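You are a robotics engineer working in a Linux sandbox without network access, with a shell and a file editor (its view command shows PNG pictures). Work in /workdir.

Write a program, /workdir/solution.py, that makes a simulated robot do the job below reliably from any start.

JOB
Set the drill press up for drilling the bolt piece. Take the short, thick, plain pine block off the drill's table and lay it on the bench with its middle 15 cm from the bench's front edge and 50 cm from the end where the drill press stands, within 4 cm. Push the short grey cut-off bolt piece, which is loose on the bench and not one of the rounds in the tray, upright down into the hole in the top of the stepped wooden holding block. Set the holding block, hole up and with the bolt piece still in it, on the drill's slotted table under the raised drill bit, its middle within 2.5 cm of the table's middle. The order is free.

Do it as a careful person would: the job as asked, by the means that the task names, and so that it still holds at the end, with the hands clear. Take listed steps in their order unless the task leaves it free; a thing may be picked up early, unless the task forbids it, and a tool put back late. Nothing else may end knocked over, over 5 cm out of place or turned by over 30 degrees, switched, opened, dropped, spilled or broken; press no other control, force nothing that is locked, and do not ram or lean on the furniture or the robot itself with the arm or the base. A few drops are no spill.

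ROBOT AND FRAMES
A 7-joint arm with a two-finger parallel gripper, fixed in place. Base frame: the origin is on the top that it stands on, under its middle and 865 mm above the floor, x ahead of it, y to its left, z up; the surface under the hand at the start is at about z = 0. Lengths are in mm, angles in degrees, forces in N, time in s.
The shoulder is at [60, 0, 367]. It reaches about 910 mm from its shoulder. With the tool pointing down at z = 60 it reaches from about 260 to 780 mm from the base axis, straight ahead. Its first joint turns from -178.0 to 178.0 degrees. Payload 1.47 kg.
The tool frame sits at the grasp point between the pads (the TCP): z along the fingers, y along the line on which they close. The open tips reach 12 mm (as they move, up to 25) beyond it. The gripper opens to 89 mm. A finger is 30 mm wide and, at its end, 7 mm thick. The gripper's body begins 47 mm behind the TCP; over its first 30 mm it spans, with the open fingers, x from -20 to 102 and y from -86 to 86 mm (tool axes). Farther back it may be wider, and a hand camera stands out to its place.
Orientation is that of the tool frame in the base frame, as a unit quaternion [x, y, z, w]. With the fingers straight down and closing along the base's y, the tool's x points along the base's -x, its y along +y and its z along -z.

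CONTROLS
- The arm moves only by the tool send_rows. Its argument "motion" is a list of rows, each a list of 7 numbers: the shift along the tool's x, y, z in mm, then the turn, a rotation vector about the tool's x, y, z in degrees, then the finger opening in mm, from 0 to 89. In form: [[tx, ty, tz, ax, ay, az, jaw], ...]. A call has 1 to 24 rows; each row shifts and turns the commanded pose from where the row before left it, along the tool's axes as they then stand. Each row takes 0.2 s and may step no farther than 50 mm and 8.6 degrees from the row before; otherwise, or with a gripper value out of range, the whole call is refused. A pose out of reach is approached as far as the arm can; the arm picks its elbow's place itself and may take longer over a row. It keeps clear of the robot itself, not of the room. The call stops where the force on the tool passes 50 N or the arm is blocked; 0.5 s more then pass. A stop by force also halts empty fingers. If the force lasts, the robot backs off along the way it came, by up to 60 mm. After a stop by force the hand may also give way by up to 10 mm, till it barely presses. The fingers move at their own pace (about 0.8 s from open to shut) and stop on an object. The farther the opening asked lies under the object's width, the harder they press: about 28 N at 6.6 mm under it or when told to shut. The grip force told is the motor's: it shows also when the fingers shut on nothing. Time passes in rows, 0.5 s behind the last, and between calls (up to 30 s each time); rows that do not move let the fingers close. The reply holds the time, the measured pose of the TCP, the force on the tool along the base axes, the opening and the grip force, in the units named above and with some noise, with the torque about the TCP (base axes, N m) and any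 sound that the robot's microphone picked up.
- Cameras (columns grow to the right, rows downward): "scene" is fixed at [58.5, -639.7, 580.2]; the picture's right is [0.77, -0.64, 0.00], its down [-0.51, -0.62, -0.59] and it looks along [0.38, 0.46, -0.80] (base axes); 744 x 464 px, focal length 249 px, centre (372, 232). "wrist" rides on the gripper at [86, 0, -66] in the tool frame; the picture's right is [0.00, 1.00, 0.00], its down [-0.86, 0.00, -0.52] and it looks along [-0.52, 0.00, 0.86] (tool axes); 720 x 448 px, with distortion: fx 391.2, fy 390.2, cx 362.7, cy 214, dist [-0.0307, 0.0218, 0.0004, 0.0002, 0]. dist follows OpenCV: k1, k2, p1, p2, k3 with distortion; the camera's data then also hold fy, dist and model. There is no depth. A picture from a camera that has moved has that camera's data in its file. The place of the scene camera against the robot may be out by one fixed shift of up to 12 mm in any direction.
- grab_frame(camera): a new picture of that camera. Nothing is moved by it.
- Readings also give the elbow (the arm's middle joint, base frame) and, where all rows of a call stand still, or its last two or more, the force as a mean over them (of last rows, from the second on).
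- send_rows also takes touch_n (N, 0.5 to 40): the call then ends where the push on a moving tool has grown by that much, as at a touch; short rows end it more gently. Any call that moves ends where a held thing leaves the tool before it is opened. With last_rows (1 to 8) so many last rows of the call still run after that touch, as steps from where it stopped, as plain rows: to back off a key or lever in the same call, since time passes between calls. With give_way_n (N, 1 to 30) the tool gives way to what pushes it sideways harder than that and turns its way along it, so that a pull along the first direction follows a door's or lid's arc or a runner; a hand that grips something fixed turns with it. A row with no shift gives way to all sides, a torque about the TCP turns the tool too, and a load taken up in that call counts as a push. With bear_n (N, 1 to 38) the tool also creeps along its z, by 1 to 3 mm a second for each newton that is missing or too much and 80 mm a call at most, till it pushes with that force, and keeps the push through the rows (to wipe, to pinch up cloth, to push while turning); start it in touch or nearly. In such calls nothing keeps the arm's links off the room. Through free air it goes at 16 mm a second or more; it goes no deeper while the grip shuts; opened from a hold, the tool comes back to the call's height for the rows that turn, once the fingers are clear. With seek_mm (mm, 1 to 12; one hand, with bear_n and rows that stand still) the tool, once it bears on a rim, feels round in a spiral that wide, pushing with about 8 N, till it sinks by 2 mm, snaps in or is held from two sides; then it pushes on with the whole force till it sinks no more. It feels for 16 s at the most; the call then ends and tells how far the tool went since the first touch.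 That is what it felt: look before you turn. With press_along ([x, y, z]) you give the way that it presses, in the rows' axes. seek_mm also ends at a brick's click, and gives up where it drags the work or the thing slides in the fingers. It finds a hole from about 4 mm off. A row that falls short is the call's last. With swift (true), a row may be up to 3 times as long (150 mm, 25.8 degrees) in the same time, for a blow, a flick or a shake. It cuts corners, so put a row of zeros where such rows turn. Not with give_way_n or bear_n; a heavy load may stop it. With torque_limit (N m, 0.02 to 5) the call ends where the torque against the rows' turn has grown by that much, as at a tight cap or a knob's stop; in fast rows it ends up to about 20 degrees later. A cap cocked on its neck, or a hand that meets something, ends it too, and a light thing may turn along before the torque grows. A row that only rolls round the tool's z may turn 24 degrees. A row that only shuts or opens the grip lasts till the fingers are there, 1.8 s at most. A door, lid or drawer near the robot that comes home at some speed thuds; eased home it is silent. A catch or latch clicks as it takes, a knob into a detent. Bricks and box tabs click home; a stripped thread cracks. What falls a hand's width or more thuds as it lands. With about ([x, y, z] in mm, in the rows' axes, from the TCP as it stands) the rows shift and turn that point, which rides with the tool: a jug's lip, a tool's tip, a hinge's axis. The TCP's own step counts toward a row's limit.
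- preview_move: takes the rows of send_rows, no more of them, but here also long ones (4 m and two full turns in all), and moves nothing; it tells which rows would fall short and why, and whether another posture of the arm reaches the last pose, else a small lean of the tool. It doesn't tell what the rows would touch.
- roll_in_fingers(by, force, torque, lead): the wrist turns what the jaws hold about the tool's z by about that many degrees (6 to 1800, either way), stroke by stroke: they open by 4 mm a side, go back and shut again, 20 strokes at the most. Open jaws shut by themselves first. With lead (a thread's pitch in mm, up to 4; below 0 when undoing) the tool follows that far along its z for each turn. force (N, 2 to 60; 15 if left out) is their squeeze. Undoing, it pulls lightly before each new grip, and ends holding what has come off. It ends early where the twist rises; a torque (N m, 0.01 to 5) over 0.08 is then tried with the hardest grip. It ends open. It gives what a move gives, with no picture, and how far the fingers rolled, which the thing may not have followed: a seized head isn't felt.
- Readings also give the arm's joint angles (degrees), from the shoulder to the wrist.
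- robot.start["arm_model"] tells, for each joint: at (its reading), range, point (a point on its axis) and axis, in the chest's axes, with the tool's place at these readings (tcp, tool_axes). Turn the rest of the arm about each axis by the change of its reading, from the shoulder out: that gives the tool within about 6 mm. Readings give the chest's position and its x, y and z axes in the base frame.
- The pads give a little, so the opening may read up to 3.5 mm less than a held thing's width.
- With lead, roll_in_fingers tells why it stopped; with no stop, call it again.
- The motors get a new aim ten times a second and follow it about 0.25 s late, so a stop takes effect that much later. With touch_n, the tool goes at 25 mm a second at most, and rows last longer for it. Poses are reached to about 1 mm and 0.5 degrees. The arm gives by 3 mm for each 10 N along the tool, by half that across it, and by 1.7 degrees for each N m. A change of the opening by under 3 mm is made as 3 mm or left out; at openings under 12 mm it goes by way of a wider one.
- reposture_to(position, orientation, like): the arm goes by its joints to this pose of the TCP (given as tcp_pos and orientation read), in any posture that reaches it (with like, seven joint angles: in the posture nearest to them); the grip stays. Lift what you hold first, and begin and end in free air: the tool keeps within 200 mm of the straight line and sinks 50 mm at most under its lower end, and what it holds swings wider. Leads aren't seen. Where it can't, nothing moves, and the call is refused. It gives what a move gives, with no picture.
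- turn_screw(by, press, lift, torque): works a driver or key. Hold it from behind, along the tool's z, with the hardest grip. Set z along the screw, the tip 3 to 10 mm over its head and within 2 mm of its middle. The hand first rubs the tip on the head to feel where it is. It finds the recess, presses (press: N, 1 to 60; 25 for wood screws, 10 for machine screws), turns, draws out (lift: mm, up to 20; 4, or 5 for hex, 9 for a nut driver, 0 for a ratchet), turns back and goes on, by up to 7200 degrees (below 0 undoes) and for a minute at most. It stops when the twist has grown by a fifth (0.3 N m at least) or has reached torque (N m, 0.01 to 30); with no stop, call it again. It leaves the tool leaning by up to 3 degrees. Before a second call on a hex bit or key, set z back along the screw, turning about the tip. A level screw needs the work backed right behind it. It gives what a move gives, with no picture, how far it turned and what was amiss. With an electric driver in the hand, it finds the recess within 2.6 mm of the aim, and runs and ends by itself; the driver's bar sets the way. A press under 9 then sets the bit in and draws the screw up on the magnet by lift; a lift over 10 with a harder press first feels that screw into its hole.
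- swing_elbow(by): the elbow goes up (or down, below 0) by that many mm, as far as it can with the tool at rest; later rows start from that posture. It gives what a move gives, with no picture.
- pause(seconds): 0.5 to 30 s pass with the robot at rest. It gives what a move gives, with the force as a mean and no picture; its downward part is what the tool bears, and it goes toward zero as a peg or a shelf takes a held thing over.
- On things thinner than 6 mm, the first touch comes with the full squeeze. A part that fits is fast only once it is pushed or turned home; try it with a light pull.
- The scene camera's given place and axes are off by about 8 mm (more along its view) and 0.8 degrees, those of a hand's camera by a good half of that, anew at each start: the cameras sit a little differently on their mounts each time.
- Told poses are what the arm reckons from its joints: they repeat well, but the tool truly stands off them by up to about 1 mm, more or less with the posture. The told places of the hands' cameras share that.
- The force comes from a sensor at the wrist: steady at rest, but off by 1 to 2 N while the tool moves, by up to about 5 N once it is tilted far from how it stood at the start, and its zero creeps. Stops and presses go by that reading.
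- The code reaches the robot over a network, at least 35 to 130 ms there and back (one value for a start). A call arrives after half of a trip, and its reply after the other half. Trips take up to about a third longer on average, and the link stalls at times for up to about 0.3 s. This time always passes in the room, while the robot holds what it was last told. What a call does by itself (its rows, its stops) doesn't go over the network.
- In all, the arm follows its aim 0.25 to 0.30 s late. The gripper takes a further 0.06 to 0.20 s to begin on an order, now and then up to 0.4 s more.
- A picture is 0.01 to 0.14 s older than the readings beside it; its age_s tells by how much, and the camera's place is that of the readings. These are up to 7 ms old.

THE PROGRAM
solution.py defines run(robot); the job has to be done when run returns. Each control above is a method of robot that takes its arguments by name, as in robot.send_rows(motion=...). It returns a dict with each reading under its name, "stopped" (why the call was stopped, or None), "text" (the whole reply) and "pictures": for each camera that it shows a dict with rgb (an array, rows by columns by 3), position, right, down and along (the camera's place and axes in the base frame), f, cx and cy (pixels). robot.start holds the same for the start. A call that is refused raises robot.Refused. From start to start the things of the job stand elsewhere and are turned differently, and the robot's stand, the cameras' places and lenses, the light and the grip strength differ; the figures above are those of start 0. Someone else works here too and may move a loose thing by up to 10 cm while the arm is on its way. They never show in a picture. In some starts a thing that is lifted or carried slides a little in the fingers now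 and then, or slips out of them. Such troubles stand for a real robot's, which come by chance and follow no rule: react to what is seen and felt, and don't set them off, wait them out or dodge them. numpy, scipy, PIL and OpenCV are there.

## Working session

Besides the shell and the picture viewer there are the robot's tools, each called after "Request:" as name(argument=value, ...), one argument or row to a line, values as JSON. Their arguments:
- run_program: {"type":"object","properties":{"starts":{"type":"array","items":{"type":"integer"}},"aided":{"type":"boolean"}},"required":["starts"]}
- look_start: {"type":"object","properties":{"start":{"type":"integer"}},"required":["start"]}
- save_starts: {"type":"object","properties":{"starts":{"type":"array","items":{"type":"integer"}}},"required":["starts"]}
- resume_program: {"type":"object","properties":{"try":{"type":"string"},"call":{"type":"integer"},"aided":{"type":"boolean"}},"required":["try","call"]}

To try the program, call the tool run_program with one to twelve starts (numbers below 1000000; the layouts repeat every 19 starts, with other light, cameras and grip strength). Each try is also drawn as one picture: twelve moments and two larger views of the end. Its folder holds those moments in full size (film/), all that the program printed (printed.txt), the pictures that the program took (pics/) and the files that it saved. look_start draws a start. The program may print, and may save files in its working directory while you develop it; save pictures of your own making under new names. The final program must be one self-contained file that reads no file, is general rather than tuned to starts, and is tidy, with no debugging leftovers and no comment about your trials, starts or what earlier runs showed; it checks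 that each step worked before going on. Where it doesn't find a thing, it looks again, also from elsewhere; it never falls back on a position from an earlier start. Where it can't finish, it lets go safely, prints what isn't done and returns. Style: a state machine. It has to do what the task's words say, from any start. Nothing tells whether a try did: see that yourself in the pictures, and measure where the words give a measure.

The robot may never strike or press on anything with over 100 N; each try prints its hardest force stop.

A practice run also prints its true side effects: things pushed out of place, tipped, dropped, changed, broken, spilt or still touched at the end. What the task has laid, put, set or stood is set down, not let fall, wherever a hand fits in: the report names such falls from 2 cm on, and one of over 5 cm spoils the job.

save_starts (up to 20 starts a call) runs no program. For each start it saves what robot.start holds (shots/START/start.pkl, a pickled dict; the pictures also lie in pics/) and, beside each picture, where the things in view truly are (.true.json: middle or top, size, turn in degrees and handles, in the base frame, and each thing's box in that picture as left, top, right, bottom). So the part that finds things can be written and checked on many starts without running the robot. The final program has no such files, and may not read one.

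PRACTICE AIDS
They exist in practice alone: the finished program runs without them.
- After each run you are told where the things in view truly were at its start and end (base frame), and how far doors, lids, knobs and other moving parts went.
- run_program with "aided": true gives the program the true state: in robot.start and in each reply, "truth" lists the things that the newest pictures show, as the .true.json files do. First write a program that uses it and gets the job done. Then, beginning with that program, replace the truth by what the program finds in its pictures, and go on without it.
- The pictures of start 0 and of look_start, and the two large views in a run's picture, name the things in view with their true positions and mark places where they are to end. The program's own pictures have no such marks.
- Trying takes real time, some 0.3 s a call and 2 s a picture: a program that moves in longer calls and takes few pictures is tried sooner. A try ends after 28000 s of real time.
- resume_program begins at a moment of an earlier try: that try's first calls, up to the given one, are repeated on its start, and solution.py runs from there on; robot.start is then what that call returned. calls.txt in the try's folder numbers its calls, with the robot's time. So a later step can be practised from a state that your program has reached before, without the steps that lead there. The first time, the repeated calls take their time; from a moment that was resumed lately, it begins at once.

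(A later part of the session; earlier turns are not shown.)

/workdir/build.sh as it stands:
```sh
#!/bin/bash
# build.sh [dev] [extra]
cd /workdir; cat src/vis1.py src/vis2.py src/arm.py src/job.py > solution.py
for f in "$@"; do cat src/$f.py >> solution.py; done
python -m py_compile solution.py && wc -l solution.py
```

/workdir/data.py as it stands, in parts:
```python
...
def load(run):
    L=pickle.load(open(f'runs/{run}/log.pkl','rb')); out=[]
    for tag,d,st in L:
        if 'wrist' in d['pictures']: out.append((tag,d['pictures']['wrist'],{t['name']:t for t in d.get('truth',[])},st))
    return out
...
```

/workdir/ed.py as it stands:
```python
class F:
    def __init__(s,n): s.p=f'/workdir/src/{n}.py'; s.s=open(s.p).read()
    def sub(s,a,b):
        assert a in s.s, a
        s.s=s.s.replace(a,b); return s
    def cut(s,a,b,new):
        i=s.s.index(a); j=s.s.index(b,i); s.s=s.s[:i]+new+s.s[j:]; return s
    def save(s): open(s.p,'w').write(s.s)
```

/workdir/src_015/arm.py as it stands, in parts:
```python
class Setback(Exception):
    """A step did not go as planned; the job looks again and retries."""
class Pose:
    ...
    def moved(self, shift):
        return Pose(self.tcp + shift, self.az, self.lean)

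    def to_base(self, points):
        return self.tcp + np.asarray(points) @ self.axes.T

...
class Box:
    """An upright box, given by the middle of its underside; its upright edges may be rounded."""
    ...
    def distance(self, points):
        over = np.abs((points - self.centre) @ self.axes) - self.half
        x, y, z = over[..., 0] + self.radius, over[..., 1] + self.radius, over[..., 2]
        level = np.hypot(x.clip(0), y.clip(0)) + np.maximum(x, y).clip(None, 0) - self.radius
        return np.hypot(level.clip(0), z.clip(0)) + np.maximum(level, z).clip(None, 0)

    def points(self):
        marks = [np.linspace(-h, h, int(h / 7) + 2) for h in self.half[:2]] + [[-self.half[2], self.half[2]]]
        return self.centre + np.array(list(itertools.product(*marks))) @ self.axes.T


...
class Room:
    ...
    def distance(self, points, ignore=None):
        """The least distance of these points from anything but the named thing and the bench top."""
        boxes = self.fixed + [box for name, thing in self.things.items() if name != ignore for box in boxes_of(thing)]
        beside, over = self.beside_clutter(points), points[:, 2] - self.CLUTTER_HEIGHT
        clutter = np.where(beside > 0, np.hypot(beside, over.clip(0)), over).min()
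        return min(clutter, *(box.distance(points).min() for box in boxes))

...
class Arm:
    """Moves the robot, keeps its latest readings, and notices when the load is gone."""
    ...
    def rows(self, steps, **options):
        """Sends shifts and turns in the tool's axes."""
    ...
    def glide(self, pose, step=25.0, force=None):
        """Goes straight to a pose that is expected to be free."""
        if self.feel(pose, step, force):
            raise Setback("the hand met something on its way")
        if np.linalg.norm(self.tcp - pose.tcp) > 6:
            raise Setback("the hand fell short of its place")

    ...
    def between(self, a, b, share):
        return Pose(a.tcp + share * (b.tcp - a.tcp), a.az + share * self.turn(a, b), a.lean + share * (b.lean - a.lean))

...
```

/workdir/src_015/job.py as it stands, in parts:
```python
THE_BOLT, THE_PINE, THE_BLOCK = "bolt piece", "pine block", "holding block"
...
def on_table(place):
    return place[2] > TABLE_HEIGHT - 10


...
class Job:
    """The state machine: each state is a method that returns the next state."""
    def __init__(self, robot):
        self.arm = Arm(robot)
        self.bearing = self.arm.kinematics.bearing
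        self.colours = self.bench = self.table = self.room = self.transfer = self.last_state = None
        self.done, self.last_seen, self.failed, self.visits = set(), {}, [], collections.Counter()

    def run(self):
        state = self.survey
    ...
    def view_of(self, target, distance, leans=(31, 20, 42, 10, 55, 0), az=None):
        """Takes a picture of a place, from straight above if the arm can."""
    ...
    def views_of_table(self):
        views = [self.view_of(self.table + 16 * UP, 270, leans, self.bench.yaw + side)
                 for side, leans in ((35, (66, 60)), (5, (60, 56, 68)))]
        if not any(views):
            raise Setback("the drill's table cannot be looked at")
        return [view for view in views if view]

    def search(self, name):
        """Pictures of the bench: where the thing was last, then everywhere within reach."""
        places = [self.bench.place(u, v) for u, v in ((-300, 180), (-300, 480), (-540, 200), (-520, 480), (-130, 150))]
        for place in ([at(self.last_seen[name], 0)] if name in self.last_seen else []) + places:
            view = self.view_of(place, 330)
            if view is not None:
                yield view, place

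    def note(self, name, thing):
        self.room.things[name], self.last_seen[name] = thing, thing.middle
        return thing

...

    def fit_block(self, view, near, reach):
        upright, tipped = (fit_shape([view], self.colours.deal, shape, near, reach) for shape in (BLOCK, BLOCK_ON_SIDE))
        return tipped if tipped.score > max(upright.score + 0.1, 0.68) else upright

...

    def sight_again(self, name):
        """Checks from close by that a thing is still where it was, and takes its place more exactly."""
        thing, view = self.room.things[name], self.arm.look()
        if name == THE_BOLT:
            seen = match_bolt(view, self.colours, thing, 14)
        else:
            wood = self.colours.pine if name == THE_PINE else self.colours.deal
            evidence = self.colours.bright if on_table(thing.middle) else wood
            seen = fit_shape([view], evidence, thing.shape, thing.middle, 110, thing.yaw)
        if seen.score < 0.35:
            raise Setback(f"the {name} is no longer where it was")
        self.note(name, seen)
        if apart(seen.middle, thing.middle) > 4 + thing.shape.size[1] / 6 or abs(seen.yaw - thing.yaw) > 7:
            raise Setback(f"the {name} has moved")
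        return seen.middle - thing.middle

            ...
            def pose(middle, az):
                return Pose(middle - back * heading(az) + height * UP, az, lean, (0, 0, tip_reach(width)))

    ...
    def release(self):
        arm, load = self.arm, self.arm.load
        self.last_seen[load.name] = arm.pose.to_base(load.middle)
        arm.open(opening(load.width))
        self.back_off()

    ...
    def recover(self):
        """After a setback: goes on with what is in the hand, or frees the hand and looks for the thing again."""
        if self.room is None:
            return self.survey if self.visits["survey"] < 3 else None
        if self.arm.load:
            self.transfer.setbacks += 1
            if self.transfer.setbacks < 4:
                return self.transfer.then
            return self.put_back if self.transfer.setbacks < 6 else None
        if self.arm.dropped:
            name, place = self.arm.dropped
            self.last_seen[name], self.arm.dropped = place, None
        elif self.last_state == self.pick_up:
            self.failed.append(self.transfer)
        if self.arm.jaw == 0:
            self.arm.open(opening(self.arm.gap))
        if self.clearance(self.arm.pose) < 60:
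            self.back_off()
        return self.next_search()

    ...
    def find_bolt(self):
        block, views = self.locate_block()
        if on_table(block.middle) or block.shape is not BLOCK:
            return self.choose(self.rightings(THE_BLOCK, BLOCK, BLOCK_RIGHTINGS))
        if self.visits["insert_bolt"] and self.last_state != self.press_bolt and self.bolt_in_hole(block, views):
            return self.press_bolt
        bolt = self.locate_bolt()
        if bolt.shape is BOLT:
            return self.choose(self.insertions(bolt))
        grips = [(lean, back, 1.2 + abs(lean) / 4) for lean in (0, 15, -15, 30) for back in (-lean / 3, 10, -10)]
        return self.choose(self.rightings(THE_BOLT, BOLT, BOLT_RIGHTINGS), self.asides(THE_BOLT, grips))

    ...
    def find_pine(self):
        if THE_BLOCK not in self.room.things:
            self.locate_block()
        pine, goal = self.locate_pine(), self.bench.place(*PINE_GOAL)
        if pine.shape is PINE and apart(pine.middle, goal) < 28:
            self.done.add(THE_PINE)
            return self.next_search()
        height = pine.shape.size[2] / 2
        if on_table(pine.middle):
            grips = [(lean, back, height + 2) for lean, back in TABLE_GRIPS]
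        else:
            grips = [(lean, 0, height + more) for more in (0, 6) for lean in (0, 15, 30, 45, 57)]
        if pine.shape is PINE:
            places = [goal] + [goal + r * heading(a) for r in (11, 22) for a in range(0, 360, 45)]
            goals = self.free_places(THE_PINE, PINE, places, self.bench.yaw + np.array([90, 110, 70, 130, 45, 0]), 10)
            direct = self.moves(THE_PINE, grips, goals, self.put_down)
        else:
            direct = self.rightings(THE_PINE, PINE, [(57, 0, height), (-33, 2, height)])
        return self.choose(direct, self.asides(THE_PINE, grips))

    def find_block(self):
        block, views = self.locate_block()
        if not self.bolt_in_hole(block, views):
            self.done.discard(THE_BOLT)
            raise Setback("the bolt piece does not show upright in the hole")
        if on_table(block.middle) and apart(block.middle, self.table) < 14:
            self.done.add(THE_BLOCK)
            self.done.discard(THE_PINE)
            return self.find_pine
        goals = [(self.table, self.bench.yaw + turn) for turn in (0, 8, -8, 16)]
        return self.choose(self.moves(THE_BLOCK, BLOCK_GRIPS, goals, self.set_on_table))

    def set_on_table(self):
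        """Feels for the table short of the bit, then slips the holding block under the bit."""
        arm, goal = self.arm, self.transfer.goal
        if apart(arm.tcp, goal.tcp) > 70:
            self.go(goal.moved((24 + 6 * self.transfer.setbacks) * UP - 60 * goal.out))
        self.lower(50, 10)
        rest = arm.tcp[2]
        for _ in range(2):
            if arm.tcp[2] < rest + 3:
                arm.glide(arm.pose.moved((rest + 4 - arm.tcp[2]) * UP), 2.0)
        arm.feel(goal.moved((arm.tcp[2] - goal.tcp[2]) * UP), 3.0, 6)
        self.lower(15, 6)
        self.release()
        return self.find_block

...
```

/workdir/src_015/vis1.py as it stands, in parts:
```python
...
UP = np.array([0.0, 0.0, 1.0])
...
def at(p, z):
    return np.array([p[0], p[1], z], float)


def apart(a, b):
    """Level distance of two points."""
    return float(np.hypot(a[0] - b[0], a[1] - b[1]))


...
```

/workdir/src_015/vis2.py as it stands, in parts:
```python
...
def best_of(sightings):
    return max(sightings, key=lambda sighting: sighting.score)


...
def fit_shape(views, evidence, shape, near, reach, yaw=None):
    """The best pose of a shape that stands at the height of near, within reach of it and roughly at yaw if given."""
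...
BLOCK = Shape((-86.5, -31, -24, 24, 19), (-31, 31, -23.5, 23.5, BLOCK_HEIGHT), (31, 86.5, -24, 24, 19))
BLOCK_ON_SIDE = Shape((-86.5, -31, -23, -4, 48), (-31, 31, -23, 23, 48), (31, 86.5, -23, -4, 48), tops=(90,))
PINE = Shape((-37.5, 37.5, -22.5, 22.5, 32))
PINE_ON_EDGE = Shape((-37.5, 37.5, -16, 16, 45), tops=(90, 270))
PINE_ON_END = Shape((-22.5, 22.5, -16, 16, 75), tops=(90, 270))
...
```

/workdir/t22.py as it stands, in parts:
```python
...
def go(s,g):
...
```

View /workdir/v/a.png

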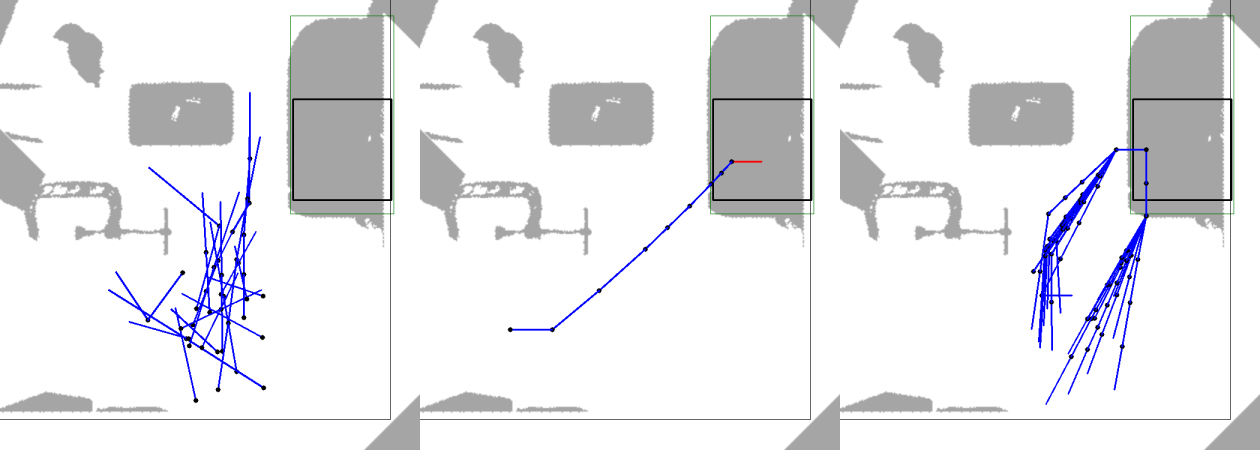

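```bash
cd /workdir && python - <<'E'
from ed import F
f=F('job')
f.cut("    def fit_block(self","    def sight_again(self",'''    def fit_block(self, views, near, reach):
        upright, tipped = (fit_shape(views, self.colours.deal, shape, near, reach) for shape in (BLOCK, BLOCK_ON_SIDE))
        return tipped if tipped.score > max(upright.score + 0.1, 0.68) else upright

    def fit_pine(self, views, near, reach):
        evidence = self.colours.bright if on_table(near) else self.colours.pine
        return best_of(fit_shape(views, evidence, shape, near, reach) for shape in (PINE, PINE_ON_EDGE, PINE_ON_END))

    def examine(self, name, thing, view, fit):
        """Settles by a second picture, from a step aside, which way up a block is and whether it lies on something."""
        across = np.copysign(110, (thing.middle - view.eye) @ self.bench.v) * self.bench.v
        second = self.view_of(thing.middle + across, 330) or self.view_of(thing.middle - across, 330)
        if second is None:
            return thing
        outline = Box(thing.middle, thing.yaw, thing.shape.size).points()
        floors = range(0, 49, 8) if name in self.fallen and self.room.distance(outline, name) < 10 else [0]
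        return best_of(fit([view, second], at(thing.middle, floor), 56) for floor in floors)

    def locate_block(self):
        """Finds the holding block anew; returns it and the pictures that show it."""
        last = self.last_seen.get(THE_BLOCK, UP)
        if on_table(last):
            views = self.views_of_table()
            block = fit_shape(views, self.colours.bright, BLOCK, self.table, 100)
            if block.score > 0.45:
                return self.note(THE_BLOCK, block), views
        for view, place in self.search(THE_BLOCK):
            block = self.fit_block([view], place, 260)
            if block.score > 0.4 and apart(block.middle, place) > 50:
                view = self.view_of(block.middle, 330) or view
                block = self.fit_block([view], block.middle, 120)
            if block.score > 0.35 and THE_BLOCK in self.fallen:
                block = self.examine(THE_BLOCK, block, view, self.fit_block)
            if block.score > (0.42 if apart(block.middle, last) < 70 else 0.55):
                return self.note(THE_BLOCK, block), [view]
        raise Setback("the holding block is not to be seen")

    def locate_pine(self):
        if on_table(self.last_seen.get(THE_PINE, self.table)):
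            pine = self.fit_pine(self.views_of_table(), self.table, 90)
            if pine.score > 0.6:
                return self.note(THE_PINE, pine)
        for view, place in self.search(THE_PINE):
            pine = self.fit_pine([view], place, 260)
            if pine.score > 0.5:
                pine = self.examine(THE_PINE, pine, view, self.fit_pine)
            if pine.score > 0.6:
                return self.note(THE_PINE, pine)
        raise Setback("the pine block is not to be seen")

''')
f.sub('''        self.done, self.last_seen, self.failed, self.visits = set(), {}, [], collections.Counter()
''','''        self.done, self.last_seen, self.failed, self.visits = set(), {}, [], collections.Counter()
        self.fallen = set()    # things that slipped and have not been set down since
''')
f.sub('''        self.last_seen[load.name] = arm.pose.to_base(load.middle)
''','''        self.last_seen[load.name] = arm.pose.to_base(load.middle)
        self.fallen.discard(load.name)
''')
f.sub('''            self.last_seen[name], self.arm.dropped = place, None
''','''            self.last_seen[name], self.arm.dropped = place, None
            self.fallen.add(name)
''')
f.sub("if pine.shape is PINE and apart(pine.middle, goal) < 28:","if pine.shape is PINE and apart(pine.middle, goal) < 28 and THE_PINE not in self.fallen:")
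f.sub("if on_table(block.middle) and apart(block.middle, self.table) < 14:","if on_table(block.middle) and apart(block.middle, self.table) < 14 and THE_BLOCK not in self.fallen:")
f.sub("if on_table(block.middle) or block.shape is not BLOCK:","if block.middle[2] > 0 or block.shape is not BLOCK:")
f.sub("for more in (0, 6) for lean","for more in (0, 6, 11) for lean")
f.sub('''        """Feels for the table short of the bit, then slips the holding block under the bit."""
        arm, goal = self.arm, self.transfer.goal
        if apart(arm.tcp, goal.tcp) > 70:
            self.go(goal.moved((24 + 6 * self.transfer.setbacks) * UP - 60 * goal.out))
''','''        """Brings the holding block in from the front, feels for the table short of the bit, and slips it under."""
        arm, goal = self.arm, self.transfer.goal
        short = goal.moved((24 + 6 * self.transfer.setbacks) * UP - 55 * goal.out)
        if not on_table(arm.tcp):
            self.go(short.moved(-150 * self.bench.v))
        if apart(arm.tcp, goal.tcp) > 65:
            self.go(short)
''')
f.save()
E
cat > src/preset.py <<'E'
_init = Job.__init__
def _pre(self, r):
    _init(self, r); self.done = {THE_BOLT, THE_PINE}; self.fallen = {THE_BLOCK}; self.visits['insert_bolt'] = 1
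Job.__init__ = _pre
E
./build.sh dev preset; cat src/fault.py; python t22.py
```

```text
1497 solution.py


# ---------------- dev only: drop things on purpose, once each, tipped so that they topple
_DROP = {THE_BOLT: 35, THE_PINE: -70}
_go = Job.go
def _faulty_go(self, goal):
    a = self.arm
    if a.load and a.load.name in _DROP:
        tip = _DROP.pop(a.load.name); rng = np.random.default_rng(int(abs(a.tcp[0]) * 10))
        places = self.handy_places(a.load.name, BLOCK, 520)
        for _ in range(200):
            p, b = places[rng.integers(len(places))]
            pose = Pose(p + 60 * UP, b + rng.uniform(-120, 120), a.pose.lean + tip, a.load.middle)
            if self.feasible([pose], margin=20): break
        _go(self, pose); a.jaw = 89; a.rows([np.zeros(6)])
    return _go(self, goal)
Job.go = _faulty_go
19
bolt piece [(61, 0), (60, 0), (81, 0), (31, 1), (22, 4), (25, 2), (21, 1), (69, 0), (74, 0), (84, 0), (47, 0), (39, 1), (115, 0), (111, 0), (71, 0), (62, 0), (85, 0), (103, 0), (112, 0)]
pine block [(0, 5), (0, 5), (0, 4), (0, 5), (0, 5), (0, 5), (0, 5), (0, 5), (0, 4), (0, 5), (0, 5), (0, 4), (0, 4), (0, 5), (0, 5), (0, 5), (0, 5), (0, 4), (0, 4)]
holding block [(0, 0), (0, 4), (0, 0), (0, 4), (0, 0), (0, 4), (0, 0), (0, 4), (0, 0), (0, 4), (0, 0), (0, 4), (0, 0), (0, 4), (0, 0), (0, 4), (0, 0), (0, 5), (0, 0), (0, 4), (0, 0), (0, 4), (0, 0), (0, 5), (0, 0), (0, 4), (0, 0), (0, 4), (0, 0), (0, 4), (0, 0), (0, 4), (0, 0), (0, 4), (0, 0), (0, 4), (0, 0), (0, 5)]
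```

View /workdir/v/a.png

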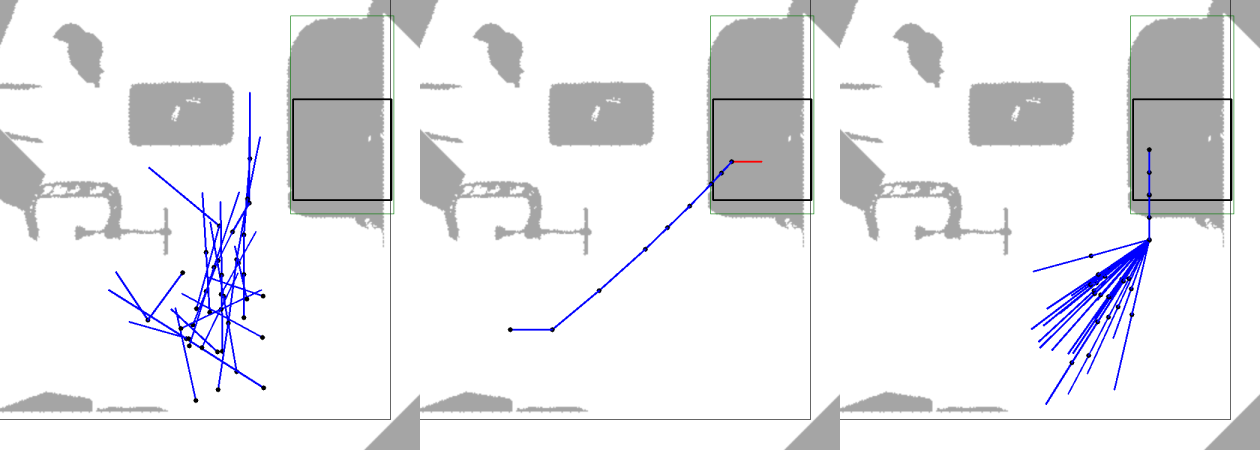

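Request:
resume_program(
  try="015_start109",
  call=146,
  aided=true,
)

```text
start 109: the program ran to its end; ended at 354 s after 106 calls; force stops 0; side effects: none; picture: runs/016_start109/film.png
truly, at the start (base frame, mm): pine packer middle [799.0, -403.0, 151.0], turned -45.0 degrees; workbench top [219.0, 205.0, 0.0], turned -45.0 degrees; cut-off bolt piece middle [642.0, -317.0, 14.0], turned 169.0 degrees; holding block bore top [416.0, -459.0, 23.0], turned -45.0 degrees; split holding block middle [413.0, -455.0, 23.0], turned -45.0 degrees; top of the drill table top [813.0, -389.0, 135.0], turned -45.0 degrees; quill lock lever middle [751.0, -384.0, 407.0], turned to 90.0 degrees (shut 0.0, open 90.0); start button middle [768.0, -430.0, 424.0], slid to -0.0 (shut 0.0, open 4.0); speed dial middle [777.0, -448.0, 454.0], turned to -0.0 degrees (shut 0.0, open 220.0); stop button middle [797.0, -455.0, 424.0], slid to -0.0 (shut 0.0, open 4.0); chuck collar middle [822.0, -395.0, 350.0], turned to -0.0 degrees (shut 0.0, open 360.0); chuck sleeve middle [822.0, -395.0, 326.0], turned to 0.0 degrees (shut -290.0, open 700.0); clamp screw middle [478.0, -244.0, 13.0], turned to -0.0 degrees (shut -6120.0, open 10440.0); 9.5 mm drill bit middle [822.0, -395.0, 260.0], turned -45.0 degrees; clamp pad middle [411.0, -178.0, 12.0], slid to 0.0 (shut -34.0, open 58.0); rusty screw clamp middle [429.0, -143.0, 12.0], turned -45.0 degrees
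truly, at the end (base frame, mm): pine packer middle [303.0, -301.0, 16.0], turned 45.0 degrees; holding block bore top [814.0, -394.0, 157.0], turned -44.0 degrees; split holding block middle [810.0, -390.0, 158.0], turned -44.0 degrees; top of the drill table top [813.0, -389.0, 135.0], turned -45.0 degrees; clamp pad middle [411.0, -178.0, 12.0], slid to 0.0 (shut -34.0, open 58.0); clamp screw middle [478.0, -244.0, 13.0], turned to -0.0 degrees (shut -6120.0, open 10440.0); rusty screw clamp middle [429.0, -143.0, 12.0], turned -45.0 degrees; right bench drawer middle [446.0, -374.0, -122.0], slid to 0.0 (shut 0.0, open 340.0)
truly, parts that move: quill lock lever turns from 0 (shut) to 90 (open) degrees: 90 at the start, 90 to 90 on the way, 90 at the end; start button slides from 0 (shut) to 4 (open) mm: -0 at the start, -0 to -0 on the way, -0 at the end; speed dial turns from 0 (shut) to 220 (open) degrees: -0 at the start, -0 to -0 on the way, -0 at the end; stop button slides from 0 (shut) to 4 (open) mm: -0 at the start, -0 to -0 on the way, -0 at the end; chuck collar turns from 0 (shut) to 360 (open) degrees: -0 at the start, -0 to -0 on the way, -0 at the end; chuck sleeve turns from -290 (shut) to 700 (open) degrees: 0 at the start, 0 to 0 on the way, 0 at the end; clamp screw turns from -6120 (shut) to 10440 (open) degrees: -0 at the start, -0 to -0 on the way, -0 at the end; clamp pad slides from -34 (shut) to 58 (open) mm: 0 at the start, 0 to 0 on the way, 0 at the end
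The drill press is set up.
```

```bash
cd /workdir && grep -E "note|!!|==" runs/016_start109/trace.txt | cut -c1-100 | head -12; python - <<'E'
from ed import F
f=F('job')
f.sub('''            self.go(short.moved(-150 * self.bench.v))
        if apart''','''            self.go(short.moved(-150 * self.bench.v))
            arm.glide(short, 15.0)
        elif apart''').save()
E
cat > src/fault2.py <<'E'


# ---------------- dev only: drop each thing once, at a random point of its carry
_left = {}
def _faulty(name):
    m = getattr(Arm, name)
    def g(a, pose, *args):
        if not _left:
            r = np.random.default_rng(int(a.robot.start['pictures']['wrist']['rgb'].sum()))
            _left.update({THE_BOLT: r.uniform(20, 220), THE_PINE: r.choice([r.uniform(70, 150), r.uniform(150, 560)]), THE_BLOCK: r.uniform(170, 400)})
        if a.load and _left[a.load.name] > 0:
            d = np.linalg.norm(pose.tcp - a.tcp); n = a.load.name; _left[n] -= d
            if _left[n] <= 0:
                _feel(a, a.between(a.pose, pose, 1 + _left[n] / d), 20.0); a.jaw = min(89, a.gap + 25); a.rows([np.zeros(6)])
        return m(a, pose, *args)
    setattr(Arm, name, g)
_feel = Arm.feel
_faulty('swing'); _faulty('feel')
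E
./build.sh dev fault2
```

```text
== survey
   note holding block [-309.5  481.2    0. ] y-53.2 s0.91 [173.   48.   46.5]
== find_block
   note holding block [-320.7  465.5   16. ] y-54.0 s0.79 [173.   48.   46.5]
== pick_up
   note holding block [-319.5  465.7   16. ] y-54.4 s0.73 [173.   48.   46.5]
   note holding block [-319.5  465.2   16. ] y-54.4 s0.69 [173.   48.   46.5]
== set_on_table
== find_block
   note holding block [-79.4 446.8 135. ] y-44.4 s0.53 [173.   48.   46.5]
== find_pine
   note pine block [-501.5  149.9    0. ] y45.6 s0.97 [75. 45. 32.]
1512 solution.py
```

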